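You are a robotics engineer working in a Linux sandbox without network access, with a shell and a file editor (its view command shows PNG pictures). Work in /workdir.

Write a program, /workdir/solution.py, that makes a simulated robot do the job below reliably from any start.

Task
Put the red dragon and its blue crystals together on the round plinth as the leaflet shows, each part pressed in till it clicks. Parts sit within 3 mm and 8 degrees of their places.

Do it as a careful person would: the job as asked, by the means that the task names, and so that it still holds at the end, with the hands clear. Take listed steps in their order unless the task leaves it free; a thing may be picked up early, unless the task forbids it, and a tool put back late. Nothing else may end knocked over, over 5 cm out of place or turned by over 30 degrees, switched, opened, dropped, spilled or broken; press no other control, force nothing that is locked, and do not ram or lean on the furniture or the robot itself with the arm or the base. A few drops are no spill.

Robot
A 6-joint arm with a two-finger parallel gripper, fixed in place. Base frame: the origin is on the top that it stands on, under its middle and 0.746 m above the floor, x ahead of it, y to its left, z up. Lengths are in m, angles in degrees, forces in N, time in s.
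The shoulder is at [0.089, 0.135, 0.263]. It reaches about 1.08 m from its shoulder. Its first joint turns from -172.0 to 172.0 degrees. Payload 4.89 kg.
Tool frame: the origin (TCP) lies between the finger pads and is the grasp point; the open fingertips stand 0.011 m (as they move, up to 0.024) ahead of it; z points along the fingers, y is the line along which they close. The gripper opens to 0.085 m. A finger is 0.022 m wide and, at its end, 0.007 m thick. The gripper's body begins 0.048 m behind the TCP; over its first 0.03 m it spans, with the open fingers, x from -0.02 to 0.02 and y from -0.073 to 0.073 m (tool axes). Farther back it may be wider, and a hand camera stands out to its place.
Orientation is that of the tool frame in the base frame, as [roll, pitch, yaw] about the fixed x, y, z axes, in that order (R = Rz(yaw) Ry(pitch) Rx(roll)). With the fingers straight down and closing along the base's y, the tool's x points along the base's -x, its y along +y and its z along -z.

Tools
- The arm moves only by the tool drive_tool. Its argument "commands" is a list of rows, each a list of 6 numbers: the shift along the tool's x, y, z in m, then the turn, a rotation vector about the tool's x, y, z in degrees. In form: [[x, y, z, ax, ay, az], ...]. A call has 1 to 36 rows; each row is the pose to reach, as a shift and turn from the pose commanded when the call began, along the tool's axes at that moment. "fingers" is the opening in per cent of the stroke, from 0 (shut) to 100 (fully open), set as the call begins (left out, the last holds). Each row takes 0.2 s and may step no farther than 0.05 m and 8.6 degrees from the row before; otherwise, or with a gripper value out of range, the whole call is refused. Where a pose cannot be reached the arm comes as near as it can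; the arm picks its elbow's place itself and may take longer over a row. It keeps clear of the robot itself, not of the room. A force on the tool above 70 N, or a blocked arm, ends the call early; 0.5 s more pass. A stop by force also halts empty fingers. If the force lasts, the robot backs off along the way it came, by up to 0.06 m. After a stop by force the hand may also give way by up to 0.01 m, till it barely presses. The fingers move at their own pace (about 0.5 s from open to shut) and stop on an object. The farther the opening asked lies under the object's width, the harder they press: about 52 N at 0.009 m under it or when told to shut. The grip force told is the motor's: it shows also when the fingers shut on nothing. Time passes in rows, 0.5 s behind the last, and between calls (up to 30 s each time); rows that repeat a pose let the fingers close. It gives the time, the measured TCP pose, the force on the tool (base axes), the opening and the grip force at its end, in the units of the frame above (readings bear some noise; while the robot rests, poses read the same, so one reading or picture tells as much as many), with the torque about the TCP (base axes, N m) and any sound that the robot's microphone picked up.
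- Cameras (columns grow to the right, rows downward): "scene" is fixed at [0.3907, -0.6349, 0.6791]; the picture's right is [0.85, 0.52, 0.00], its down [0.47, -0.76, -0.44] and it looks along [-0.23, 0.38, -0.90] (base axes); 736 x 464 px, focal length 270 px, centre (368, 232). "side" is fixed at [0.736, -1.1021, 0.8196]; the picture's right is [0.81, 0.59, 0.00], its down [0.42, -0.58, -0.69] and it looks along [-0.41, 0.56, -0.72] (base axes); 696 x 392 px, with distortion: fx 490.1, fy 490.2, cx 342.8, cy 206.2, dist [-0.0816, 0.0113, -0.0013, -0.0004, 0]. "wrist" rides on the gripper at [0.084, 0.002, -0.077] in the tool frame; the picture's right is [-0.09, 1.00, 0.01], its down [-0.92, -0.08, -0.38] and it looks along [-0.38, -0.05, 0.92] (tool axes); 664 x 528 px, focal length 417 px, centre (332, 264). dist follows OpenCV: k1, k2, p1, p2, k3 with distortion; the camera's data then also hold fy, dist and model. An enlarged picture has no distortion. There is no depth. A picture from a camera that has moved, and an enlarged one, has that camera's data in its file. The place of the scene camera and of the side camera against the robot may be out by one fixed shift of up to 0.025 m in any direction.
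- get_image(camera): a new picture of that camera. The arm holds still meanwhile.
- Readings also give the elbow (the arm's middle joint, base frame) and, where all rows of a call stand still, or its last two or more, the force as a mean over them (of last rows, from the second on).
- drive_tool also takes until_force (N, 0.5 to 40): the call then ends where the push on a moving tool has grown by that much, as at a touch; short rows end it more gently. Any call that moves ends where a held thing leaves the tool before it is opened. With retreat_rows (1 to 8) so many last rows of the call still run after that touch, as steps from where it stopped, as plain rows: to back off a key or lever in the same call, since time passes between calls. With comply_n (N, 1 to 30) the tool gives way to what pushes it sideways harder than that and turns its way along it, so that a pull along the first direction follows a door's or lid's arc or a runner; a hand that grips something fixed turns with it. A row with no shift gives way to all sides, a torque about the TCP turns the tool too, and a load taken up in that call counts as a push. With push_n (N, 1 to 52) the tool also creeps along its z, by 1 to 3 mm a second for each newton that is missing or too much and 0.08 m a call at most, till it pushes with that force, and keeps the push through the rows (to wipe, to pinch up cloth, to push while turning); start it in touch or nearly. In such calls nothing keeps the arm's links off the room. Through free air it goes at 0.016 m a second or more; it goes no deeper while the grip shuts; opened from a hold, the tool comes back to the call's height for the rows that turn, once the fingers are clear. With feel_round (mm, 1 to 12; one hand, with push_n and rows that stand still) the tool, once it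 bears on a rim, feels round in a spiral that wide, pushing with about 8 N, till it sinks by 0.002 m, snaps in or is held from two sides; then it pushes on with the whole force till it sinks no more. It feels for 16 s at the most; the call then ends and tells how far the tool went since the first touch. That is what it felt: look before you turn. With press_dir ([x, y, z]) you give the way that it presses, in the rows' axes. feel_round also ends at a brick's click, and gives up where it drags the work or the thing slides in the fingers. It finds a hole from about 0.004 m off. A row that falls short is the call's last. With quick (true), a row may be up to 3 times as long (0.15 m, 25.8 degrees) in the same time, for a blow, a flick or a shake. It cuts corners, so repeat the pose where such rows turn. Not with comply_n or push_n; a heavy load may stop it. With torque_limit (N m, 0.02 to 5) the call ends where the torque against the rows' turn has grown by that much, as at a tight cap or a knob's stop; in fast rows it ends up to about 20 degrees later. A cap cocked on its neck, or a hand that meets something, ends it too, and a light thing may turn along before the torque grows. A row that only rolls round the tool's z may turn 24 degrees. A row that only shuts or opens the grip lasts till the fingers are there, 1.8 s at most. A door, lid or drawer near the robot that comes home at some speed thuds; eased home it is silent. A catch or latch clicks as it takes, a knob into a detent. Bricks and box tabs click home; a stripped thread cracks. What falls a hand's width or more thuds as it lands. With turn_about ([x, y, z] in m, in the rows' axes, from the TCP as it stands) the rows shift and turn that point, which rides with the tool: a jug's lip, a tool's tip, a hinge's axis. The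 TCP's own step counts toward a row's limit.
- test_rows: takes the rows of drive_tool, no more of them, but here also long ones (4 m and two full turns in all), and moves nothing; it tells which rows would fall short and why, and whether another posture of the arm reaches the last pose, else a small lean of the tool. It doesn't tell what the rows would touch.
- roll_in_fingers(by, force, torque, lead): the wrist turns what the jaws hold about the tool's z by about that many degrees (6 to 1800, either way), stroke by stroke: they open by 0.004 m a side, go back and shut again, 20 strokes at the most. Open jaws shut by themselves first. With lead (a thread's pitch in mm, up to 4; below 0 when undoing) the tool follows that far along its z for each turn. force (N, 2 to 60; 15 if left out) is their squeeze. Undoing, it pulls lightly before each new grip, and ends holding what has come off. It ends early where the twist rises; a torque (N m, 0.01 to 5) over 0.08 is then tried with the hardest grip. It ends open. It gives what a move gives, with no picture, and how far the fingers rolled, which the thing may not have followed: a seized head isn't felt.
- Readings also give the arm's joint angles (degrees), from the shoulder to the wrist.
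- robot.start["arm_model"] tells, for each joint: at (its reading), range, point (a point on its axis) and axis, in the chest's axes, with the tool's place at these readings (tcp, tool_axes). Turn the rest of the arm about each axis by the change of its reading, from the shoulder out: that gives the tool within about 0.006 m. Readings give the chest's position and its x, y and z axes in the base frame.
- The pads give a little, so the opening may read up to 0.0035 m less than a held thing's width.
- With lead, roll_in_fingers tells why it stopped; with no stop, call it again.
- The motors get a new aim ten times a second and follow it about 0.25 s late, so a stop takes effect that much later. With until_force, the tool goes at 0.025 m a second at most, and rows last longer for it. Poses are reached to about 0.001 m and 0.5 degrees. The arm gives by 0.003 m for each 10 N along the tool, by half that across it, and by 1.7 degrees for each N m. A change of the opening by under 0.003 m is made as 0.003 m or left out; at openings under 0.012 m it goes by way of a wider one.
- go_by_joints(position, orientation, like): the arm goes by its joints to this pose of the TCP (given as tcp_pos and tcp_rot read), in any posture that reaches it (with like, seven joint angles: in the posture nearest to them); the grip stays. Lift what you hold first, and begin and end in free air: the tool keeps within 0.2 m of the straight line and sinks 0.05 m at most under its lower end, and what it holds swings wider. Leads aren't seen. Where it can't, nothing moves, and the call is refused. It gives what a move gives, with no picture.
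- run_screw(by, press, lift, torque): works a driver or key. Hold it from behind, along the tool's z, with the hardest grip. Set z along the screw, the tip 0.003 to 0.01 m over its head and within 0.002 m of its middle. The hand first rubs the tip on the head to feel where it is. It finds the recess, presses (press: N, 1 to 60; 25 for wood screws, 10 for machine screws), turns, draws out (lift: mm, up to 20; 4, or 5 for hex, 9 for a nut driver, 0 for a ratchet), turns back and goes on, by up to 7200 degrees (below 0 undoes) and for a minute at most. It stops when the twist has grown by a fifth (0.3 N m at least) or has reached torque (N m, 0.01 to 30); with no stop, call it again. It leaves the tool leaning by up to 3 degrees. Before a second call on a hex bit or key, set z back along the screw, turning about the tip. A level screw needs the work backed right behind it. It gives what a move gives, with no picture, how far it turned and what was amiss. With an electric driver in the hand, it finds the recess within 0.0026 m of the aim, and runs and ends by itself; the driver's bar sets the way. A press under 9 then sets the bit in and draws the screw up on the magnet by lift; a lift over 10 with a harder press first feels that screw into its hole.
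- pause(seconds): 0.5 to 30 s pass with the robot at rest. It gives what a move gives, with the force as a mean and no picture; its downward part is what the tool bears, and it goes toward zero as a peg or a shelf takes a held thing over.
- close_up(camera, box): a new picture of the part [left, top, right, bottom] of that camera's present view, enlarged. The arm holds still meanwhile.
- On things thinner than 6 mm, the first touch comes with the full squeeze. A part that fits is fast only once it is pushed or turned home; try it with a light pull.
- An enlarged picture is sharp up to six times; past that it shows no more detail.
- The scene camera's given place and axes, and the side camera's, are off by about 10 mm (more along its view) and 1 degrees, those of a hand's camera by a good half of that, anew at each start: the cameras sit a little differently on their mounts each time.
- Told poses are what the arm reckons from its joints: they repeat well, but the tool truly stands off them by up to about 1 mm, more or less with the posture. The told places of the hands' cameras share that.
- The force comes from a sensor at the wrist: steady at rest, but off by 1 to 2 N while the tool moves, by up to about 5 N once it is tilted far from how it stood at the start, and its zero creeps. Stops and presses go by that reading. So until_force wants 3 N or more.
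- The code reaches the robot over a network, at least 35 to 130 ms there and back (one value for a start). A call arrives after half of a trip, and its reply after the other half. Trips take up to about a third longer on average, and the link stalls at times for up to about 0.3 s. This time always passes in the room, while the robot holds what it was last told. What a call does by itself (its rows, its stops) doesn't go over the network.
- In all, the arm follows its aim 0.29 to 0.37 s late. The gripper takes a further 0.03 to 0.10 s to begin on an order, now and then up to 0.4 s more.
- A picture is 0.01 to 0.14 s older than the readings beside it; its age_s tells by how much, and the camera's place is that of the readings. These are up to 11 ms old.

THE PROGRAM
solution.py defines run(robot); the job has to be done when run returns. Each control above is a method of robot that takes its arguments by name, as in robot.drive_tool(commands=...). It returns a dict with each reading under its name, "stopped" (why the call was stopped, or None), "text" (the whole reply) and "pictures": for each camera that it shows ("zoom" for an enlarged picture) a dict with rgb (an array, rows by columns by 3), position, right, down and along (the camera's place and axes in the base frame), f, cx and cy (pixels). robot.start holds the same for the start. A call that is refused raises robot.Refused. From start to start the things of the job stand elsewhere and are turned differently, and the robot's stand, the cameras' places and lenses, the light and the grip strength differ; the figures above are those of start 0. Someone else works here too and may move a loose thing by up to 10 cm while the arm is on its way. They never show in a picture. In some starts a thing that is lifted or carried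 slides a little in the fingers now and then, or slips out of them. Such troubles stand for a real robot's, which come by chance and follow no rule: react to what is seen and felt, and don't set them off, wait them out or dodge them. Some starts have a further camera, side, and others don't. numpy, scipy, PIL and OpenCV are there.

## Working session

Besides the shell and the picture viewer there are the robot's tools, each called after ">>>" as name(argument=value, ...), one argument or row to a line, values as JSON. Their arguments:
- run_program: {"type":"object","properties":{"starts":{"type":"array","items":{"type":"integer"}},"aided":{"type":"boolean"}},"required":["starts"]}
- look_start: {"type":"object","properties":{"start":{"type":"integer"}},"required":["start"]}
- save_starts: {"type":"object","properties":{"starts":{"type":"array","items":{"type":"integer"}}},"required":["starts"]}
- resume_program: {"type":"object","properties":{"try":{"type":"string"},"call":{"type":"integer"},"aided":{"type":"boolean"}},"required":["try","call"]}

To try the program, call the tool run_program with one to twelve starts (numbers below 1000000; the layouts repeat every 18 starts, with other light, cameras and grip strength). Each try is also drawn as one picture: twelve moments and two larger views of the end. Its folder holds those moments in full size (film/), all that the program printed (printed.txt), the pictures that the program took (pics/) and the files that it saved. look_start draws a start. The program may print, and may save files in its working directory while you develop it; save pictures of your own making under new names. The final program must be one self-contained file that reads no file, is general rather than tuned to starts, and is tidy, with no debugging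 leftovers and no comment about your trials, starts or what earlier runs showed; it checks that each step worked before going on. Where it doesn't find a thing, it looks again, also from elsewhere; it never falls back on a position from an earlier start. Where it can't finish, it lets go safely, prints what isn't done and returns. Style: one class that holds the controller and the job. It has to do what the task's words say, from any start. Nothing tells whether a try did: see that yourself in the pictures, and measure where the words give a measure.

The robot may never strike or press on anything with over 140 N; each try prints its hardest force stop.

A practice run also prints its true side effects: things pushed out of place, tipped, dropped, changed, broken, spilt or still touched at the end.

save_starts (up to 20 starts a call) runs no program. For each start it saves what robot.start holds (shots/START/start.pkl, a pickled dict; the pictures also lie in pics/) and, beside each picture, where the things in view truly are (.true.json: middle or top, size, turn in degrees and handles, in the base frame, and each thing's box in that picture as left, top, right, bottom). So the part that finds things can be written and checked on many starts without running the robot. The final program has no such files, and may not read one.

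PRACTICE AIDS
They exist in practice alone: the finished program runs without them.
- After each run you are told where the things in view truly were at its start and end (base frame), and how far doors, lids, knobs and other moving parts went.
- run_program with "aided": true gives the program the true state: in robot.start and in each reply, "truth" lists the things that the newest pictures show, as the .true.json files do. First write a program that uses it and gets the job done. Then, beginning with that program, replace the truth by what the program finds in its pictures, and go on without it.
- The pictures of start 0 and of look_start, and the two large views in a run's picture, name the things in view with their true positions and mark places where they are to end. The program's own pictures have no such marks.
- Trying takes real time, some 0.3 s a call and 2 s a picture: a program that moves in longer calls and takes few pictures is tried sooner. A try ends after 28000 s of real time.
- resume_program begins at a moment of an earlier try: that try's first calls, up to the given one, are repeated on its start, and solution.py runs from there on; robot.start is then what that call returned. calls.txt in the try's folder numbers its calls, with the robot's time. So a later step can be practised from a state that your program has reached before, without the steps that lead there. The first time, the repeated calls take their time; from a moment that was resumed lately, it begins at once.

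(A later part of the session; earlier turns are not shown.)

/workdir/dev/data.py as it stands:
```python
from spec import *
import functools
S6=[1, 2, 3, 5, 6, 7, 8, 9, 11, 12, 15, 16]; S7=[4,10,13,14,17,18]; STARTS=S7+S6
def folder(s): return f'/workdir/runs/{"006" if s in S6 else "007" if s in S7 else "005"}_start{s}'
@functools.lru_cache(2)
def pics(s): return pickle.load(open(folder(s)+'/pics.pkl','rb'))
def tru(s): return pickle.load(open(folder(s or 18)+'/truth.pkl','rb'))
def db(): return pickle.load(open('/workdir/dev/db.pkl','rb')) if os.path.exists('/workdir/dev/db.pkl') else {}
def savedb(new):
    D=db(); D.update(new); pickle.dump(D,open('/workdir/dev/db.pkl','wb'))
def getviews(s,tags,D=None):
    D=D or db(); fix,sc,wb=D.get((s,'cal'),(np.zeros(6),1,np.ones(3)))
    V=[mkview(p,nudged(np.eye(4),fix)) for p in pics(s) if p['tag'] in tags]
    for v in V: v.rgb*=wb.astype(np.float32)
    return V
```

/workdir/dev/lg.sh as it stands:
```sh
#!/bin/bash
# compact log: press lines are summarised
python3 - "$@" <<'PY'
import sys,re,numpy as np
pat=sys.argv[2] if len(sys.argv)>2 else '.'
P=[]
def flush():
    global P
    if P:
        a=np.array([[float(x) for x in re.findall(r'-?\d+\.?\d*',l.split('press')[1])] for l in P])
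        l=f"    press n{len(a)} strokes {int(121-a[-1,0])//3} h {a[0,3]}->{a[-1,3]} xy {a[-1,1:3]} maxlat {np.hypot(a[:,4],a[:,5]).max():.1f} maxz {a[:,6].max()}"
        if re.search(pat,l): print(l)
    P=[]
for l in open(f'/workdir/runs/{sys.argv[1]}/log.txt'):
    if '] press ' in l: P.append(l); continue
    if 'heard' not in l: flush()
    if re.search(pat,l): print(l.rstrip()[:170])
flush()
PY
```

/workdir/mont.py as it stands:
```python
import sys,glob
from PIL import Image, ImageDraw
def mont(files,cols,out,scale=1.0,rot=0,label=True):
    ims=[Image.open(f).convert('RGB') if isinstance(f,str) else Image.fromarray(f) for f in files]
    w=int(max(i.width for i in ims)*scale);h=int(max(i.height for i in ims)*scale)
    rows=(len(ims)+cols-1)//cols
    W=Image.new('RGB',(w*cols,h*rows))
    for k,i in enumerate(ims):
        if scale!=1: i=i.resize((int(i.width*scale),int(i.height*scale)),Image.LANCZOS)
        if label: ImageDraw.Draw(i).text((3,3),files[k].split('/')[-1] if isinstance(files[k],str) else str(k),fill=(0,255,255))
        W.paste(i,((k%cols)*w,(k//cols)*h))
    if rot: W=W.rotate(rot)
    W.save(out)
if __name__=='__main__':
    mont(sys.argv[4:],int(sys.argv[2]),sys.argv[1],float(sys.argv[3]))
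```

```bash
cd /workdir && sed -n 240,535p src/z_job.py
```

```text
            views = []
            for roll, lean, distance, aside in shots[::-1 if joints_at(self.tool)[5] > 0 else 1]:
                T = self.roomy(np.array([self.aimed_at(centre, roll, (lean + (12 - lean) * k, 0), distance + 0.1 * k,
                                                       np.multiply(aside, 1 - k * k)) for k in np.linspace(0, 1, 9)]))
                if len(T) and self.travel(T[0]):
                    views.append(self.look(centre, 0.115))
            if len(views) < 4:
                return False
            self.camera_error, points = camera_error(views, centre)
            for view in views + wide:
                view.pose = nudged(view.told, self.camera_error)
            top = np.median(np.r_[points[length(points - centre) < 0.06, 2], 0.022])
            fit = fit_plinth(views[3:] + views[:3], mesh_of(SOLIDS["plinth"]), np.r_[centre[:2], top - 0.0255],
                             (0.93, 1.0), 4)
            self.log("plinth", len(views), fit.share, fit.pose[:3, 3], fit.size, top, self.camera_error)  #DEV
            if fit.share > 0.62:
                self.poses["plinth"], self.scale, self.table = fit.pose, fit.size, fit.pose[2, 3]
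                self.balance(views, wide, centre)
                return True
            centre = spot_plinth(self.look(), centre, 0.3).place
        return False

    def find_missing(self, views, near=None):
        """Look at every coloured lump that isn't accounted for, in ever more of the table, till no part is missing."""
        middle = moved(self.poses["leaflet"], [0, -0.33, 0])
        places = [moved(self.poses["leaflet"], [x, y, 0]) for y, row in ((-0.33, (-0.25, 0.25, 0, -0.5, 0.5)),
                                                                         (-0.05, (-0.4, 0.4))) for x in row]
        if near is not None:
            places = [near] + sorted(places, key=lambda place: length(place - near))
        for place in [None] * bool(views) + places:
            if place is not None:
                views = views[-6:] + self.wide_views(place, 2)
            tried = []
            for blue in (False, True):
                while names := [name for name in self.missing() if (name == "crystal") == blue]:
                    lumps = [lump for lump in blobs(self.covered(views), middle, 0.7, blue)
                             if all(length(lump.centre - other) > 0.02 for other in tried)]
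                    if not lumps or len(tried) > 9:
                        break
                    tried.append(lumps[0].centre)
                    self.identify(lumps[0], names, views)
            if not self.missing():
                return

    def wide_views(self, place, count):
        views = []
        for _ in islice(self.look_round(place, 0.05, 0.38, list(self.poses.keys() - {"stand", "leaflet"})), count):
            views.append(self.look())
        return views

    def identify(self, lump, names, wide):
        """Find out from close by which part a lump is and how it lies."""
        views = self.covered(self.views_of(lump.centre, np.clip(lump.radius + 0.035, 0.07, 0.11), 2))
        lumps = blobs(views + wide, np.r_[lump.centre[:2], self.table], 0.12, names == ["crystal"])
        if len(views) < 2 or not lumps:
            return
        lump = max(lumps, key=lambda other: other.size / (0.02 + length(other.centre - lump.centre)) ** 2)

        def unlikeness(name):
            points = thinned(self.model(name).skin, 6 * MM)
            radius = np.percentile(length(points - points.mean(0)), 90)
            return (abs(np.log(len(points) / lump.size)) + 2 * abs(np.log(radius / lump.radius))
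                    + ((name in WINGS) != (lump.top > self.table + 0.085)))

        fits = {}
        for name in sorted(names, key=unlikeness):
            if name in WINGS and not fits.keys() & WINGS and self.find_racked_wing(lump, views, wide):
                return
            fits[name] = search(views, shape_of(name, self.scale), lump.centre, 0.008)
            self.log("  try", name, fits[name].share, lump.centre, lump.size, lump.radius, lump.top)  #DEV
            if fits[name].share > 0.7 and (name not in WINGS or set(WINGS) & set(names) <= fits.keys()):
                break
        name = max(fits, key=lambda name: fits[name].share)
        if fits[name].share > SURE:
            self.poses[name] = fits[name].pose
            self.on_table.append(moved(fits[name].pose, shape_of(name, self.scale).middle))

    def find_racked_wing(self, lump, views, wide):
        """A wing that stands upright, and the rack under it, which also tells the two wings apart."""
        pairs = [(name, rack) for name, rack in zip(WINGS, RACKS) if name in self.missing() and rack not in self.poses]
        upright = dict(freedom=UP, count=3, turns=Rotation.from_rotvec(np.outer(np.linspace(0, 2 * np.pi, 400), UP)))
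        for limits in (upright, {}) if pairs and lump.top > self.table + 0.07 else ():
            fits = []
            for name, rack in pairs:
                fit = search(views, shape_of(name, self.scale), lump.centre, 0.012, **limits)
                under = fit_standing(views + wide, self.model(rack).mesh,
                                     level([*fit.pose[:2, 3], self.table], heading(fit.pose[:, 0])), 1,
                                     (8, 5, 3, 2, 1, 1), (2, 2, 0.5, 3, 0.01))
                fits.append(Record(share=min(fit.share, under.share), poses={name: fit.pose, rack: under.pose}))
                self.log("  try", name, fit.share, under.share, lump.centre)  #DEV
            if best_of(fits).share > 0.5:
                self.poses.update(best_of(fits).poses)
                return True
        return False

    def seat_of(self, name):
        return self.poses["plinth"] @ shift(np.multiply(SEATS[name], self.scale * MM))

    def dragon(self, middle):
        """The plinth with what is mounted on it, as one shape."""
        seats = [inverse(self.poses["plinth"]) @ self.seat_of(name) for name in self.mounted]
        return Record(mesh=joined([self.model(name).mesh for name in ["plinth"] + self.mounted], [np.eye(4)] + seats),
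                      middle=moved(inverse(self.poses["plinth"]), middle))

    def set_plinth(self, T):
        self.poses["plinth"] = T
        self.poses.update({name: self.seat_of(name) for name in self.mounted})

    def find_plinth_again(self):
        names, centre = ["plinth"] + self.mounted, self.poses["plinth"][:3, 3] + 0.018 * UP
        for _ in range(3):
            spots = [spot_plinth(view, centre, 0.35) for view in self.wide_views(centre, 2)]
            centre = max(spots, key=lambda spot: spot.score).place if spots else centre
            self.set_plinth(pose(self.poses["plinth"][:3, :3], np.r_[centre[:2], self.table]))
            views = self.covered(self.views_of(centre, 0.115, 3, names), names)
            fit = fit_plinth(views, self.dragon(centre).mesh, self.poses["plinth"][:3, 3], (1,), 0.01)
            self.log("plinth again", fit.share, fit.pose[:3, 3])  #DEV
            if fit.share > SURE:
                return self.set_plinth(fit.pose)
        raise Setback("the plinth wasn't found again")

    def check_around(self, place, but):
        """Make sure with a wide picture that the things around a place, but one, still are where they were."""
        for view in self.wide_views(place, 1):
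            doubted = []
            for name in self.loose(but):
                shape, T = shape_of(name, self.scale), self.poses[name]
                heart = moved(T, shape.heart)
                if within(view, project(view, heart), 15):
                    votes = vote_map(self.covered([view], [name])[0], heart, shape.radius)
                    if vote([votes], shape, T[None, :3, :3], heart[None])[0] * MM ** 2 < -0.15 * shape.areas.min():
                        doubted.append(name)
            centre = self.poses["plinth"][:3, 3]
            if within(view, project(view, centre), 20):
                fit = refine(self.covered([view], ["plinth"] + self.mounted), self.dragon(centre), self.poses["plinth"],
                             (3, 2, 1), (1, 1, 0.5, 0.1, 0.1, 0.5))
                self.log("plinth check", fit.share, "doubted", doubted)  #DEV
                if fit.share < 0.45:
                    self.find_plinth_again()
            for name in doubted:
                self.locate(name)

    def loose(self, but):
        return [name for name in SEATS if name in self.poses and name not in self.mounted + [but]]

    def locate(self, name):
        """Look closely at how a part lies now, and search if it isn't where it was; returns the views that show it."""
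        shape = shape_of(name, self.scale)
        for _ in range(3):
            if name not in self.poses:
                self.find_missing([], self.last_seen.get(name))
            if name not in self.poses:
                break
            guess = self.poses[name]
            views = self.covered(self.views_of(moved(guess, shape.middle), shape.radius + 0.012, 2, [name]), [name])
            fit = refine(views, shape, guess)
            if fit.share < 0.68 and views:
                fit = best_of([fit, search(views, shape, moved(guess, shape.heart), 0.008)])
            self.log("locate", name, fit.share, np.round(apart(guess, fit.pose), 4), "up", fit.pose[2, :3].round(2))  #DEV
            if fit.share > SURE:
                self.poses[name] = fit.pose
                return views
            self.last_seen[name] = self.poses.pop(name)[:3, 3]
        return []

    def in_seat(self, name, height):
        """Whether a part stands in its seat, less than a height from home."""
        error = inverse(self.seat_of(name)) @ self.poses[name]
        turned = min(length(turn_of(error @ turn(UP * yaw))) for yaw in range(0, 360, 90 if name == "crystal" else 360))
        return length(error[:2, 3]) < 2.8 * MM and abs(error[2, 3]) < height and turned < 7.5

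    # ------------------------------------------------------------ planning

    def free_spots(self, room, radius):
        """Up to five spots of the table with room for a part."""
        # The table top is convex, so it lies under everything between the things that stand on it.
        feet = [moved(T, self.model(name).mesh.points) for name, T in self.poses.items() if name in ("leaflet",) + RACKS]
        sides = ConvexHull(np.vstack(feet + self.on_table + [self.poses["plinth"][:3, 3]])[:, :2]).equations
        spots = level_grid(np.r_[self.poses["plinth"][:2, 3], self.table], 0.5, 0.015).reshape(-1, 3)
        spots = spots[(spots[:, :2] @ sides[:, :2].T + sides[:, 2]).max(1) < -0.4 * radius]
        free = cKDTree(thinned(room.cloud.tree.data * [1, 1, 0], 4 * MM)[:, :2]).query(spots[:, :2])[0] - radius
        for _ in range(5):
            if free.max() > 4 * MM:
                yield spots[free.argmax()]
                free[length(spots - spots[free.argmax()]) < 0.09] = 0

    def places_for(self, name, room):
        """Where a part can be put: its seat first, then free rack holes and free spots on the table.

        Places near the table's front edge cost more. A wing can also lean on a rack, which lets a finger under it."""
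        bulk, shape, mm, places = bulk_of(name, self.scale), shape_of(name, self.scale), self.scale * MM, []
        pegged = bulk[:, 2].min() < -MM

        def add(T, on, fee):
            depth = 0 if on == "table" else (10.5 if pegged else 6.8) * mm
            fee += 8 * max(-0.32 - moved(inverse(self.poses["leaflet"]), T[:3, 3])[1], 0) * (on != "plinth")
            places.append(Record(pose=T, on=on, depth=depth, fee=fee, left=fee + 5, misses=0, goal=on == "plinth"))

        def is_free(points):
            return np.isinf(room.cloud.tree.query(points, distance_upper_bound=6 * MM)[0]).all()

        for yaw in range(0, 360, 90 if name == "crystal" else 360):
            add(self.seat_of(name) @ turn(UP * yaw), "plinth", 8 if name == "head" else 0)
        for rack in self.racks() if pegged else ():
            for y, yaw in product((0,) + RACK_HOLES[rack], range(0, 360, 90)):
                T = self.poses[rack] @ level([0, y * mm, RACK_TOP * mm], yaw)
                if is_free(moved(T, bulk[bulk[:, 2] > 8 * MM])):
                    add(T, rack, 1)
        spots = list(self.free_spots(room, shape.radius))
        for up in RESTS[name]:
            lying = pose(Rotation.align_vectors(UP, up)[0].as_matrix())
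            for spot, yaw in product(spots, range(0, 360, 45)):
                T = lying @ shift(-shape.middle)
                add(level(spot - UP * moved(T, bulk)[:, 2].min(), yaw) @ T, "table", 0.5 if up[2] == 1 else 2)
            leaning = turn([0, -23, 0]) @ turn(-UP * heading(lying[:, 2])) @ lying
            leaning[:3, 3] = -79 * mm, -moved(leaning, shape.middle)[1], -moved(leaning, bulk)[:, 2].min()
            for rack, y, yaw in product(self.racks() if name in WINGS else (), (-35, -90, -145), (0, 180)):
                T = self.poses[rack] @ level([0, y * mm, 0], yaw) @ leaning
                if is_free(moved(T, bulk) + 0.01 * UP):
                    add(T, "table", 2)
        return places

    def plan(self, name, without=(), keep_out=None):
        """The grasps that can begin to bring a part home, or else out of some balls, best first, and its places."""
        grasps, room = grasps_of(name, self.scale), self.room([name, *without])
        places, final = self.places_for(name, room), grasps.firm | (keep_out is not None)
        doubts = np.zeros(len(grasps.cost))
        for k in self.failures[name]:
            alike = length((grasps.pose - grasps.pose[k])[:, :3, :3].reshape(-1, 9)) < 0.8
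            doubts += (grasps.hold == grasps.hold[k]) * (0.7 + 1.5 * alike) + alike
        if keep_out is not None:
            places, points = [place for place in places if not place.goal], thinned(self.model(name).skin, 0.015)
            for place in places:
                away = length(moved(place.pose, points)[:, None] - keep_out[:, :3]) - keep_out[:, 3]
                place.goal, place.fee = True, place.fee + 200 * max(0.06 - away.min(), 0)
        total = plan_moves(room, grasps, self.poses[name], places, final, doubts ** 2 / 3)
        self.log("plan", name, total.min(), total.min() < np.inf and [places[k].on for k in plan_moves.chain], without, keep_out is not None)  #DEV
        return [Record(number=k, pose=grasps.pose[k], width=grasps.width[k], final=final[k], cost=total[k])
                for k in np.argsort(total)[:60] if total[k] < np.inf], places

    def next_move(self, name):
        """The part to move next, with its grasps and places: the one named, or a loose one that is in its way."""
        grasps, places = self.plan(name)
        if grasps:
            return name, grasps, places
        points = np.array([self.poses[name][:3, 3], self.seat_of(name)[:3, 3]])
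        near = sorted(self.loose(name), key=lambda other: length(self.poses[other][:3, 3] - points).min())
        for others in [[other] for other in near] + [near[:count] for count in range(2, len(near) + 1)]:
            for grasp in self.plan(name, others)[0][:1]:
                T = (self.poses[name] @ grasp.pose)[None]
                keep_out = np.r_[carried(T, hand_balls(OPEN))[0], arm_balls(joints_at(T))[0], np.c_[points, [0.08, 0.12]]]
                for other in others:
                    grasps, places = self.plan(other, keep_out=keep_out)
                    if grasps:
                        return other, grasps, places
        raise Setback(f"there is no way to take the {name} to its seat")

    # ------------------------------------------------------------ handling a part

    def reach_for(self, name, grasps):
        """Bring the open hand up to a part, for the best grasp that the arm gets to."""
        for grasp in grasps[:2] + grasps[2::8]:
            self.failures[name].append(grasp.number)
            if self.travel(self.poses[name] @ grasp.pose @ shift(-STAND_OFF * UP), grasp.width + PLAY, 0.04):
                return grasp
        raise Setback(f"the hand doesn't get to the {name}")

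    def pick(self, name, grasps):
        """Take a last look at a part from close by, close in on it and grip it."""
        shape, T, grasp = shape_of(name, self.scale), self.poses[name], self.reach_for(name, grasps)
        self.log("grasp", grasps_of(name, self.scale).hold[grasp.number], "z", grasp.pose[:3, 2].round(2), "tilt", angle(self.tool[:3, 2], -UP).round())  #DEV
        view = self.look(moved(T, shape.middle), shape.radius + 0.005)
        fit = refine(self.covered([view], [name]), shape, T, doubt=(0.7, 0.7, 0.5, 0.7, 0.7, 0.7))
        self.log("pregrasp", fit.share, ((fit.pose - T)[:3, 3] / MM).round(1))  #DEV
        if 0 < fit.share < 0.42:
            raise Setback(f"the {name} isn't where it was")
        T = fit.pose @ grasp.pose
        if self.glide(T, 0.004, until_force=6) or apart(self.tool, T)[0] < 2.5 * MM:
            self.set_fingers(0)
            self.log("gripped", self.gap / MM, grasp.width / MM, self.force)  #DEV
            if self.gap > max(1.5 * MM, 0.75 * grasp.width - 4 * MM):
                self.held = Record(name=name, grip=inverse(fit.pose) @ self.tool, grasp=grasp)
                del self.poses[name]
                return
            self.set_fingers(grasp.width + PLAY)
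        self.glide(T @ shift(-STAND_OFF * UP))
        raise Setback(f"the fingers didn't get hold of the {name}")

    def held_pose(self):
        return self.tool @ inverse(self.held.grip)

    def pinch(self):
        """Where the fingers squeeze the held part, in its axes."""
        return moved(self.held.grip, UP * (fingertip(self.gap) - 8 * MM))

    def check_held(self):
```

```bash
cd /workdir && sed -i 's/on_red=np.zeros(p\[.rgb.\].shape\[:2\],bool)/colours=np.zeros(p["rgb"].shape[:2],int)/' dev/core.py && grep -n "colours" dev/core.py | cut -c1-50; cat dev/devjob.py; dev/lg.sh 041_start85 | sed -n 1,220p
```

```text
8:    return Record(doubt=0.3,rgb=p['rgb'].astype(
from data import *
import traceback
class Dbg(DragonBuilder):
    n=0; tag=''
    def read(s,r):
        s.t=r.get('t'); s.reply=r; super().read(r)
    def log(s,*a):
        print(f'[{s.t:.0f}s p{s.n}]',' '.join(' '.join(str(np.round(x,3) if isinstance(x,np.ndarray) else round(float(x),2) if isinstance(x,(float,np.floating)) else x) for x in a).split()),flush=True)
    def note(s,r,o):
        why=r['stopped'] or ' '.join(l for l in r['text'].split('\n') if 'out of reach' in l)
        if why and o.get('until_force',10)>=10: s.log('stopped',r['tcp_pos'],r['tcp_rot'],r['wrist_force'],r['moment'],str(why)[:200])
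        for l in r['text'].split('\n'):
            if 'heard' in l: s.log(l,r['wrist_force'])
    def keep(s,v):
        tr=getattr(s.robot,'truth',None) or []; old=s.__dict__.setdefault('tr',{})
        for t in tr:
            n=t['name']; c=np.array(t['centre']); L=old.setdefault(n,[])
            if not s.held and all(length(c-x)>0.004 for x in L[-(2 if 'wing' in n else 1):]):
                if len(L)>=(2 if 'wing' in n else 1) and not ('wing' in n and any(length(c-x)<0.004 for x in L)): s.log('TRUE',n,L[-1],'->',c,t['yaw'],t.get('tilt'))
                L.append(c)
        v.truth=tr
        os.makedirs('views',exist_ok=True); s.n+=1; v.n=s.n
        pickle.dump(dict(vars(v),rgb=v.rgb.astype(np.uint8),cover=None,tag=s.tag,state=s.state()),open(f'views/{s.n:03d}.pkl','wb'))
    def state(s): return {k:v for k,v in vars(s).items() if k not in('robot','lens','reply','log')}
def loadview(folder,n,state=None):
    v=Record(**pickle.load(open(f'/workdir/runs/{folder}/views/{n:03d}.pkl','rb'))); st=state or v.state
    v.rgb=v.rgb.astype(np.float32)*st['white']; v.pose=nudged(v.told,st['camera_error'])
    v.cover=render(v,hand_mesh(v.gap,slice(5)),v.tool)[1].astype(np.float32); v.colours=(v.cover<0)*0; return v
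def offline(state):
    d=Dbg.__new__(Dbg); d.__dict__.update(state); return d
def startno(): return int(os.getcwd().split('start')[-1])
NM={'wing':'right wing','wing2':'left wing'}
def from_db(s):
    D=db(); d=Dbg.__new__(Dbg); d.t=0; d.scale=D[s,'cal'][1]; d.table=D[s,'plinth'][2,3]; d.sizes={'stand':1.0}; d.mounted=[]; d.held=None; d.failures={n:[] for n in SEATS}; d.gap=0.085
    d.poses={'stand':np.eye(4),**{NM.get(n,n):D[s,n] for n in ['plinth','crystal','body','tail','wing','wing2','neck','head'] if (s,n) in D}}
    yaw=heading(d.poses['left wing'][:3,3]-d.poses['right wing'][:3,3])
    for w,r in zip(WINGS,RACKS): d.poses[r]=level([*d.poses[w][:2,3],d.table],yaw)
    t=tru(s).get('leaflet')
    d.poses['leaflet'],d.sizes['leaflet']=D[s,'leaflet'] if (s,'leaflet') in D else (level(t['centre'][:2]+[d.table],t['yaw']),t['size'][0]/.424) if t else (d.poses[RACKS[0]]@shift([.19,.25,0]),1.0)
    d.footprints=np.array([d.poses[n][:3,3] for n in SEATS if n in d.poses]); return d
class Count:
    def __init__(s,r): s.r=r; s.calls=0; s.truth=None; s.start=r.start; s.Refused=r.Refused
    def __getattr__(s,k):
        def f(**kw):
            s.calls+=1; r=getattr(s.r,k)(**kw); s.truth=r.get('truth'); return r
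        return f
def _cp(s,name):
    pickle.dump(dict(s.state(),lens=s.lens),open(f'state_{name.replace(" ","_")}.pkl','wb')); s.log('=== checkpoint',name,'call',s.robot.calls); s.tag=name
    if name==getattr(s,'stop_at',None): raise RuntimeError('dev stop')
Dbg.checkpoint=_cp
def loadstate(folder,name):
    d=offline(pickle.load(open(f'/workdir/runs/{folder}/state_{name.replace(" ","_")}.pkl','rb'))); d.stop_at=None; d.pressed=[]; d.clicks=len(d.mounted); return d
def resumed(robot,folder,name):
    d=loadstate(folder,name); d.robot=Count(robot); d.read(robot.start); return d
[11s p1] plinth spot [ 0.224 -0.594 0.015] [ 0.236 -0.606 0.015] 0.33
[28s p5] leaflet 0.84 [-0.142 -0.743 0. ] 1.05
[53s p13] plinth 8 0.83 [ 0.237 -0.606 -0.003] 1.02 0.02 [ 3.595 1.597 7.102 0.348 -0.508 0.398]
[53s p13] leaflet 0.84 [-0.139 -0.739 -0.001] 1.04
[67s p15] try right wing 0.25 0.26 [ 0.024 -0.811 0.035] (np.float64(0.03651713281348101), np.float64(4.977013278256644))
[67s p15] try left wing 0.22 0.18 [ 0.024 -0.811 0.035] (np.float64(0.021070558171739855), np.float64(1.12701241665866))
[67s p15] try right wing 0.29 [ 0.024 -0.811 0.035] 898 0.07 0.11
[67s p15] try left wing 0.25 [ 0.024 -0.811 0.035] 898 0.07 0.11
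[67s p15] try body 0.8 [ 0.024 -0.811 0.035] 898 0.07 0.11
[84s p17] try tail 0.8 [ 0.17 -0.917 0.01 ] 123 0.05 0.04
[95s p19] try head 0.21 [ 0.052 -0.632 0.012] 127 0.03 0.04
[95s p19] try neck 0.9 [ 0.052 -0.632 0.012] 127 0.03 0.04
[107s p21] try head 0.81 [ 0.267 -0.453 0.015] 157 0.03 0.05
[115s p23] try right wing 0.54 0.14 [ 0.108 -0.399 0.055] (np.float64(0.025630966169277906), np.float64(8.371163533908451))
[115s p23] try left wing 0.76 0.79 [ 0.108 -0.399 0.055] (np.float64(0.026410820486316117), np.float64(3.1595890576810195))
[126s p25] try right wing 0.83 0.81 [ 0.116 -0.8 0.046] (np.float64(0.026107066741734852), np.float64(2.965281025545951))
[137s p27] try crystal 0.83 [ 0.049 -0.379 0.012] 82 0.02 0.04
[137s p27] === checkpoint crystal call 84
[147s p30] locate crystal 0.94 [0. 0.158] up [ 1. -0. 0.01]
[147s p30] plan crystal 20.57 ['table', 'plinth'] () False
[156s p30] grasp 10 z [-0.43 -0.25 -0.87] tilt 64.0
[156s p31] pregrasp 0.96 [-0.2 0.3 0.2]
[160s p31] gripped 11.2 10.72 [-1.8 1.1 -0.5]
[163s p32] in hand 0.92 [ 0.6 -0.2 -0.5] [-0.6 -1. 0.1] gap 11.2
[173s p32] carried to table 6.7 up [0. 0. 1.] tilt 31.0
[174s p33] in hand 0.96 [-0.3 -0.1 -0.3] [-0.2 0. 0.4] gap 11.2
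    press n6 strokes 0 h 0.1->0.2 xy [-0.  -1.3] maxlat 0.7 maxz 3.6
[190s p33] TRUE crystal cluster [ 0.045 -0.373 0.008] -> [ 0.112 -0.701 0.022] 46.0 0
[190s p34] plinth check 0.91 doubted []
[200s p36] locate crystal 0.97 [0.001 1.49 ] up [-0. 0. 1.]
[200s p36] plan crystal 2.9 ['plinth'] () False
[208s p36] grasp 1 z [ 0. 0. -1.] tilt 0.0
[208s p37] pregrasp 0.96 [-0.1 -0.2 -0.1]
[212s p37] gripped 21.7 21.43 [ 0.6 -1.1 3. ]
[215s p38] in hand 0.96 [-0.3 -0.1 0.4] [-0. 0.1 0.3] gap 21.7
[222s p38] carried to plinth 0.44 up [0. 0. 1.] tilt 0.0
[223s p39] in hand 0.9 [-0.2 0.2 -0.2] [-0.1 0.1 0.1] gap 21.7
[223s p39] aim 0.65 [-0. 0.3 0.1] 0.08
[235s p39] heard: snap [-2.1, 2.2, 16.5]
    press n10 strokes 0 h 5.6->-0.1 xy [0.2 0.3] maxlat 3.4 maxz 15.6
[245s p39] TRUE crystal cluster [ 0.112 -0.701 0.022] -> [ 0.213 -0.545 0.044] 76.0 0
[249s p41] locate crystal 0.95 [0. 0.159] up [-0. 0. 1.]
[249s p41] plinth after 0.93 [-0.2 -0. 0. ]
[249s p41] SEATED crystal 1 [ 0.1 0.1 -0.1] [ 0.1 -0. -90. ]
[249s p41] === checkpoint body call 167
[261s p44] locate body 0.82 [0. 0.032] up [ 0.99 -0.01 -0.16]
[261s p44] plan body 16.16 ['table', 'table', 'plinth'] () False
[267s p44] grasp 2 z [-1. 0. 0.] tilt 9.0
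[267s p45] pregrasp 0.81 [-0. 0.3 -0.2]
[271s p45] gripped 72.8 72.86 [-0.9 -0.3 0.4]
[274s p46] in hand 0.76 [-0.3 0.6 0.4] [ 0.1 0. -0. ] gap 72.8
[284s p46] carried to table 15.01 up [ 0.99 0. -0.15] tilt 9.0
[286s p47] in hand 0.76 [-0.6 0.3 0.2] [-0.1 0.3 -0.2] gap 72.8
    press n8 strokes 0 h 0.9->0.4 xy [-1.8  0.3] maxlat 4.2 maxz -0.2
[304s p47] TRUE dragon body [ 0.034 -0.814 0.024] -> [ 0.039 -0.731 0.024] 43.0 99
[316s p50] locate body 0.82 [0. 0.178] up [ 0.99 -0. -0.16]
[316s p50] plan body 9.81 ['table', 'plinth'] () False
[322s p50] grasp 1 z [-0.71 0. -0.71] tilt 54.0
[322s p51] pregrasp 0.71 [0.1 0.1 0.3]
[327s p51] gripped 13.9 16.33 [-0.9 1.5 4.5]
[327s p51] stopped [0.0676, -0.6979, 0.0764] [-179.9, -53.8, -135.4] [-1.0, 0.6, 0.6] [-0.02, -0.01, 0.05] stopped in row 6: the held thing left the tool; the commanded p
[328s p51] SETBACK the body slipped out of the fingers
[331s p51] TRUE dragon body [ 0.039 -0.731 0.024] -> [ 0.045 -0.726 0.024] 45.0 99
[346s p55] try body 0.8 [ 0.044 -0.716 0.041] 1272 0.07 0.14
[353s p57] locate body 0.83 [0. 0.111] up [ 0.99 -0. -0.16]
[353s p57] plan body 12.48 ['table', 'plinth'] () False
[359s p57] grasp 1 z [-0.87 0. -0.5 ] tilt 39.0
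[359s p58] pregrasp 0.85 [-0.1 0.1 0.4]
[363s p58] gripped 13.9 16.33 [-1. 1.3 1.7]
[365s p59] in hand 0.83 [-0. 1.1 -0.6] [ 0.2 -0. -0.2] gap 13.9
[375s p59] carried to table 5.25 up [0. 0. 1.] tilt 60.0
[376s p60] in hand 0.85 [ 0.2 0.1 -0.1] [-0. -0.1 0.3] gap 13.9
    press n9 strokes 0 h 1.4->1.6 xy [-0.6  0.7] maxlat 1.3 maxz 4.1
[395s p60] TRUE dragon body [ 0.045 -0.726 0.024] -> [ 0.069 -0.521 0.035] -89.0 0
[395s p61] plinth check 0.85 doubted []
[403s p63] locate body 0.77 [0.003 0.386] up [0. 0. 1.]
[403s p63] plan body 0.64 ['plinth'] () False
[408s p63] grasp 0 z [ 0. -0.5 -0.87] tilt 30.0
[408s p64] pregrasp 0.86 [-0.2 -0.1 0.2]
[412s p64] gripped 43.7 47.45 [-1.8 0.8 1.8]
[416s p65] in hand 0.85 [0. 0.4 0.1] [-0.1 -0.1 -0.1] gap 44.0
[425s p65] carried to plinth 0.22 up [ 0. -0. 1.] tilt 30.0
[426s p66] in hand 0.89 [-0.4 -0.3 -0.3] [-0. 0.2 0. ] gap 43.7
[426s p66] aim 0.87 [-0.1 0.4 -0.2] -0.02
    press n54 strokes 40 h 4.9->4.9 xy [0.3 0. ] maxlat 6.8 maxz 8.9
[501s p67] in hand 0.78 [-0.2 -0.6 -2. ] [-2.4 0.2 0.1] gap 44.0
[509s p67] carried to table 4.04 up [0. 0. 1.] tilt 28.0
[510s p68] in hand 0.85 [ 0.2 0.7 -0.5] [ 0.1 -0.1 -0.1] gap 44.0
    press n9 strokes 0 h 0.1->0.1 xy [-0.3  0.5] maxlat 1.5 maxz 5.7
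[528s p68] TRUE dragon body [ 0.069 -0.521 0.035] -> [ 0.039 -0.731 0.035] -135.0 0
[528s p69] plinth check 0.79 doubted []
[536s p71] locate body 0.79 [0.001 0.218] up [-0. 0. 1.]
[536s p71] plan body 0.94 ['plinth'] () False
[542s p71] grasp 0 z [ 0. 0.26 -0.97] tilt 15.0
[542s p72] pregrasp 0.76 [-0.3 0.2 0.3]
[546s p72] gripped 43.7 47.45 [ 0.2 -1. 0.9]
[549s p73] in hand 0.78 [ 0.1 -0.1 0.4] [0. 0. 0.1] gap 43.7
[557s p73] carried to plinth 0.16 up [ 0. -0. 1.] tilt 15.0
[558s p74] in hand 0.8 [-0.1 -0.3 -0.5] [-0.2 0.1 -0.1] gap 43.7
[558s p74] aim 0.87 [0.1 0.4 0.2] -0.0
[574s p74] heard: snap [0.7, -0.2, 29.9]
    press n12 strokes 0 h 1.0->-0.1 xy [-0.1  0.7] maxlat 2.8 maxz 30.9
[587s p74] TRUE dragon body [ 0.039 -0.731 0.035] -> [ 0.235 -0.614 0.056] 166.0 0
[590s p76] locate body 0.74 [0.001 0.286] up [-0. -0. 1.]
[590s p76] plinth after 0.83 [0. 0.4 0.1]
[590s p76] SEATED body 2 [ 0.1 -0.4 0.4] [-0.1 0. 0. ]
[590s p76] plan neck 13.03 ['right rack', 'plinth'] () False
[590s p76] plan head 19.3 ['left rack', 'plinth'] () False
[590s p76] === checkpoint tail call 425
[617s p79] locate right wing 0.82 [0.001 0.23 ] up [ 0.04 -0.01 1. ]
[627s p81] locate tail 0.81 [0. 0.82] up [ 0.96 -0.26 0.1 ]
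[627s p81] plan tail 24.89 ['table', 'plinth', 'plinth'] () False
[636s p81] grasp 5 z [-0.98 0.19 -0. ] tilt 7.0
[636s p82] pregrasp 0.9 [-0.1 0.4 -0.1]
[640s p82] gripped 15.5 15.72 [ 0.6 -0.1 0.6]
[643s p83] in hand 0.88 [ 0.5 -2.2 1.8] [-3.8 -1.4 -0.3] gap 15.5
[654s p83] carried to table 17.89 up [ 0.96 -0.26 0.1 ] tilt 9.0
[655s p84] in hand 0.82 [-0.2 -0.4 -0.2] [ 0.2 -0.2 -0.3] gap 15.5
    press n5 strokes 0 h -0.2->-0.2 xy [ 0.1 -0.6] maxlat 3.2 maxz -0.1
[670s p84] TRUE dragon tail [ 0.162 -0.91 0.019] -> [ 0.037 -0.73 0.02 ] 50.0 84
[676s p87] locate tail 0.82 [0. 0.917] up [ 0.96 -0.26 0.09]
[676s p87] plan tail 12.05 ['plinth', 'plinth'] () False
[689s p87] grasp 27 z [-0.68 -0.39 -0.62] tilt 52.0
[689s p88] pregrasp 0.77 [0.1 0. 0.6]
[694s p88] gripped 9.3 10.2 [3.1 0.7 3.3]
[695s p89] in hand 0.75 [-0.1 -0.5 -0.2] [-0.1 0.1 -0.2] gap 9.3
[695s p89] no route [-118. 51. 114. 199. 47. -146.] [-106. 49. 69. 85. 48. 7.]
[695s p89] no route [-118. 51. 114. 199. 47. -146.] [-74. 45. 83. 78. 102. -48.]
[695s p89] no route [-118. 51. 114. 199. 47. -146.] [-67. 50. 73. 72. 96. -43.]
[695s p89] no route [-118. 51. 114. 199. 47. -146.] [-100. 35. 107. 101. 54. -3.]
[695s p89] no route [-118. 51. 114. 199. 47. -146.] [-109. 35. 105. 96. 60. -11.]
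[695s p89] no route [-118. 51. 114. 199. 47. -146.] [ -44. 31. 125. 138. 139. -105.]
[695s p89] no route [-118. 51. 114. 199. 47. -146.] [-92. 56. 72. 80. 115. 58.]
[695s p89] no route [-118. 51. 114. 199. 47. -146.] [-99. 46. 93. 94. 120. 52.]
[710s p89] SETBACK there is no place for the tail in this grip
[724s p92] locate tail 0.8 [0.001 0.327] up [ 0.96 -0.26 0.09]
[724s p92] plan tail 12.11 ['plinth', 'plinth'] () False
[734s p92] grasp 26 z [-0.69 -0.27 -0.68] tilt 49.0
[734s p93] pregrasp 0.82 [ 0.1 0.3 -0.2]
[738s p93] gripped 9.9 10.2 [ 3.4 -0.8 1.1]
[739s p94] in hand 0.87 [-0.3 -0.1 0.3] [-0. 0.5 0.3] gap 9.9
[739s p94] stopped [0.0824, -0.6776, 0.0873] [126.8, -3.7, 39.4] [2.8, -0.3, 0.6] [0.1, 0.29, -0.24] stopped in row 2: the held thing left the tool; the commanded pose is
[742s p94] SETBACK the tail slipped out of the fingers
[750s p94] TRUE dragon tail [ 0.037 -0.73 0.02 ] -> [ 0.078 -0.721 0.019] 73.0 84
[762s p98] try tail 0.81 [ 0.091 -0.73 0.011] 124 0.05 0.04
[772s p100] locate tail 0.81 [0. 0.239] up [ 0.96 -0.26 0.09]
[772s p100] plan tail 15.64 ['plinth', 'plinth'] () False
[787s p100] grasp 26 z [-0.77 -0.42 -0.48] tilt 47.0
[787s p101] pregrasp 0.74 [0. 0.1 0.4]
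[791s p101] gripped 9.9 10.2 [ 2.8 -0.2 1.7]
[793s p102] in hand 0.68 [-17.7 -4.3 -2.6] [-9.1 -3.6 -7.9] gap 7.7
[793s p102] no route [-116. 48. 112. 181. 47. -148.] [-74. 51. 74. 65. 103. -38.]
[793s p102] no route [-116. 48. 112. 181. 47. -148.] [-67. 57. 62. 59. 97. -35.]
[793s p102] no route [-116. 48. 112. 181. 47. -148.] [-103. 38. 102. 89. 51. -4.]
[793s p102] no route [-116. 48. 112. 181. 47. -148.] [-95. 55. 69. 78. 108. 63.]
[793s p102] no route [-116. 48. 112. 181. 47. -148.] [-102. 45. 91. 91. 113. 58.]
[811s p102] carried to table 18.13 up [ 0.96 -0.26 0.1 ] tilt 49.0
[812s p103] in hand 0.76 [-0.9 0.3 -0.2] [0.6 1.8 0.2] gap 7.7
    press n10 strokes 0 h -0.5->0.1 xy [ 0.6 -0.7] maxlat 3.2 maxz 0.7
[831s p103] TRUE dragon tail [ 0.078 -0.721 0.019] -> [ 0.037 -0.85 0.02 ] 4.0 84
[838s p106] locate tail 0.8 [0.001 0.698] up [ 0.96 -0.26 0.09]
[838s p106] plan tail 22.27 ['left rack', 'plinth'] () False
[850s p106] grasp 27 z [-0.68 -0.39 -0.62] tilt 52.0
[850s p107] pregrasp 0.74 [ 0.2 0.2 -0.2]
[855s p107] gripped 8.4 10.2 [1.9 0.4 2.2]
[856s p108] in hand 0.71 [-1.5 1.2 -0.5] [1.3 1.5 0.1] gap 8.4
[856s p108] stopped [0.0794, -0.7838, 0.219] [128.4, 8.1, -7.9] [1.8, 0.1, 1.4] [0.14, 0.22, -0.26] stopped in row 6: the held thing left the tool; the commanded pose is 
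[860s p108] SETBACK the tail slipped out of the fingers
[863s p108] TRUE dragon tail [ 0.037 -0.85 0.02 ] -> [ 0.068 -0.786 0.02 ] 62.0 84
[878s p112] try tail 0.71 [ 0.079 -0.797 0.012] 160 0.05 0.04
[886s p114] locate tail 0.77 [0. 0.266] up [ 0.96 -0.26 0.09]
[886s p114] plan tail 24.62 ['plinth', 'plinth'] () False
[901s p114] grasp 27 z [-0.69 -0.58 -0.44] tilt 56.0
[901s p115] pregrasp 0.77 [-0.2 -0.1 0.3]
[905s p115] gripped 8.7 10.2 [ 3.3 -0.5 1.7]
[907s p116] in hand 0.75 [-0.3 -0.2 -0.1] [ 0.1 -0.1 -0.2] gap 8.7
[907s p116] no route [-113. 57. 105. 208. 52. -142.] [-106. 62. 48. 56. 48. -6.]
[907s p116] no route [-113. 57. 105. 208. 52. -142.] [-70. 53. 73. 64. 109. -42.]
[907s p116] no route [-113. 57. 105. 208. 52. -142.] [-64. 59. 60. 56. 103. -39.]
[907s p116] no route [-113. 57. 105. 208. 52. -142.] [-100. 44. 93. 79. 55. -13.]
[907s p116] no route [-113. 57. 105. 208. 52. -142.] [-104. 51. 84. 81. 111. 53.]
[907s p116] no route [-113. 57. 105. 208. 52. -142.] [-96. 61. 61. 67. 106. 58.]
[922s p116] carried to table 18.44 up [ 0.96 -0.26 0.1 ] tilt 56.0
[924s p117] in hand 0.79 [-0. 0.3 -0.2] [0.4 0.5 0.1] gap 8.7
    press n5 strokes 0 h -0.3->-0.2 xy [0.8 0.4] maxlat 3.1 maxz 0.1
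[940s p117] TRUE dragon tail [ 0.068 -0.786 0.02 ] -> [ 0.037 -0.729 0.02 ] 50.0 84
[947s p120] locate tail 0.8 [0.001 0.836] up [ 0.96 -0.26 0.09]
[947s p120] plan tail 20.11 ['plinth', 'plinth'] () False
[957s p120] grasp 26 z [-0.69 -0.27 -0.68] tilt 49.0
[957s p121] pregrasp 0.9 [ 0.5 0.3 -0.3]
[961s p121] gripped 9.9 10.2 [ 3.5 -0.4 1.7]
[963s p122] in hand 0.88 [ 0.1 -0.1 0.1] [-0.1 0.2 0.4] gap 9.9
[976s p122] carried to plinth 5.1 up [-0. 0. 1.] tilt 47.0
[977s p123] in hand 0.81 [-0.8 0.5 0.6] [-0.1 0.2 -0.7] gap 9.9
[977s p123] aim 0.69 [ 0.3 0.5 -0.2] 0.11
    press n4 strokes 0 h -1.1->-4.7 xy [1.2 0.1] maxlat 1.3 maxz 2.7
[986s p124] in hand 0.51 [-2.4 -1.4 2.5] [-3.6 0.4 -1.9] gap 9.6
[986s p124] in hole [-1.2 -1.3 -2.1] [-3.8 0.5 -1.6]
[995s p124] TRUE dragon tail [ 0.037 -0.729 0.02 ] -> [ 0.219 -0.774 0.018] -46.0 69
[995s p125] plinth check 0.81 doubted []
[1003s p127] locate tail 0.31 [ 0.041 79.326] up [-0.04 0.94 0.34]
[1022s p131] try tail 0.85 [ 0.194 -0.752 0.017] 68 0.02 0.04
[1030s p133] locate tail 0.85 [0. 0.463] up [-0.8 0.46 0.38]
[1030s p133] plan tail 16.6 ['left rack', 'plinth'] () False
[1043s p133] grasp 6 z [ 0.9 -0.37 -0.25] tilt 11.0
[1043s p134] pregrasp 0.88 [-0.3 0.3 -0.1]
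[1048s p134] gripped 16.1 15.72 [ 1.2 -1. 1.6]
[1051s p135] in hand 0.9 [-0.9 -1.7 1. ] [-2.4 2.5 1.5] gap 16.1
[1061s p135] carried to left rack 11.12 up [0. 0. 1.] tilt 77.0
[1063s p136] in hand 0.88 [-0. -0.2 -0.1] [-0.1 0.1 0.2] gap 16.1
[1063s p136] aim 0.86 [0.5 1.4 0. ] 0.14
    press n32 strokes 13 h 10.4->0.8 xy [-0.1  0.5] maxlat 4.3 maxz 10.7
[1102s p137] in hand 0.9 [-0.5 -0. 0.1] [0.2 0.5 0.2] gap 16.1
[1102s p137] in hole [-0.7 0.5 0.9] [0.1 0.6 1.5]
[1109s p137] TRUE dragon tail [ 0.219 -0.774 0.018] -> [ 0.169 -0.393 0.055] 91.0 2
[1109s p138] plinth check 0.78 doubted []
[1115s p140] locate tail 0.83 [0.001 1.839] up [ 0. -0.02 1. ]
[1115s p140] plan tail 3.49 ['plinth'] () False
[1124s p140] grasp 0 z [ 0. 0. -1.] tilt 1.0
[1124s p141] pregrasp 0.73 [-0.4 0.3 -0.7]
```

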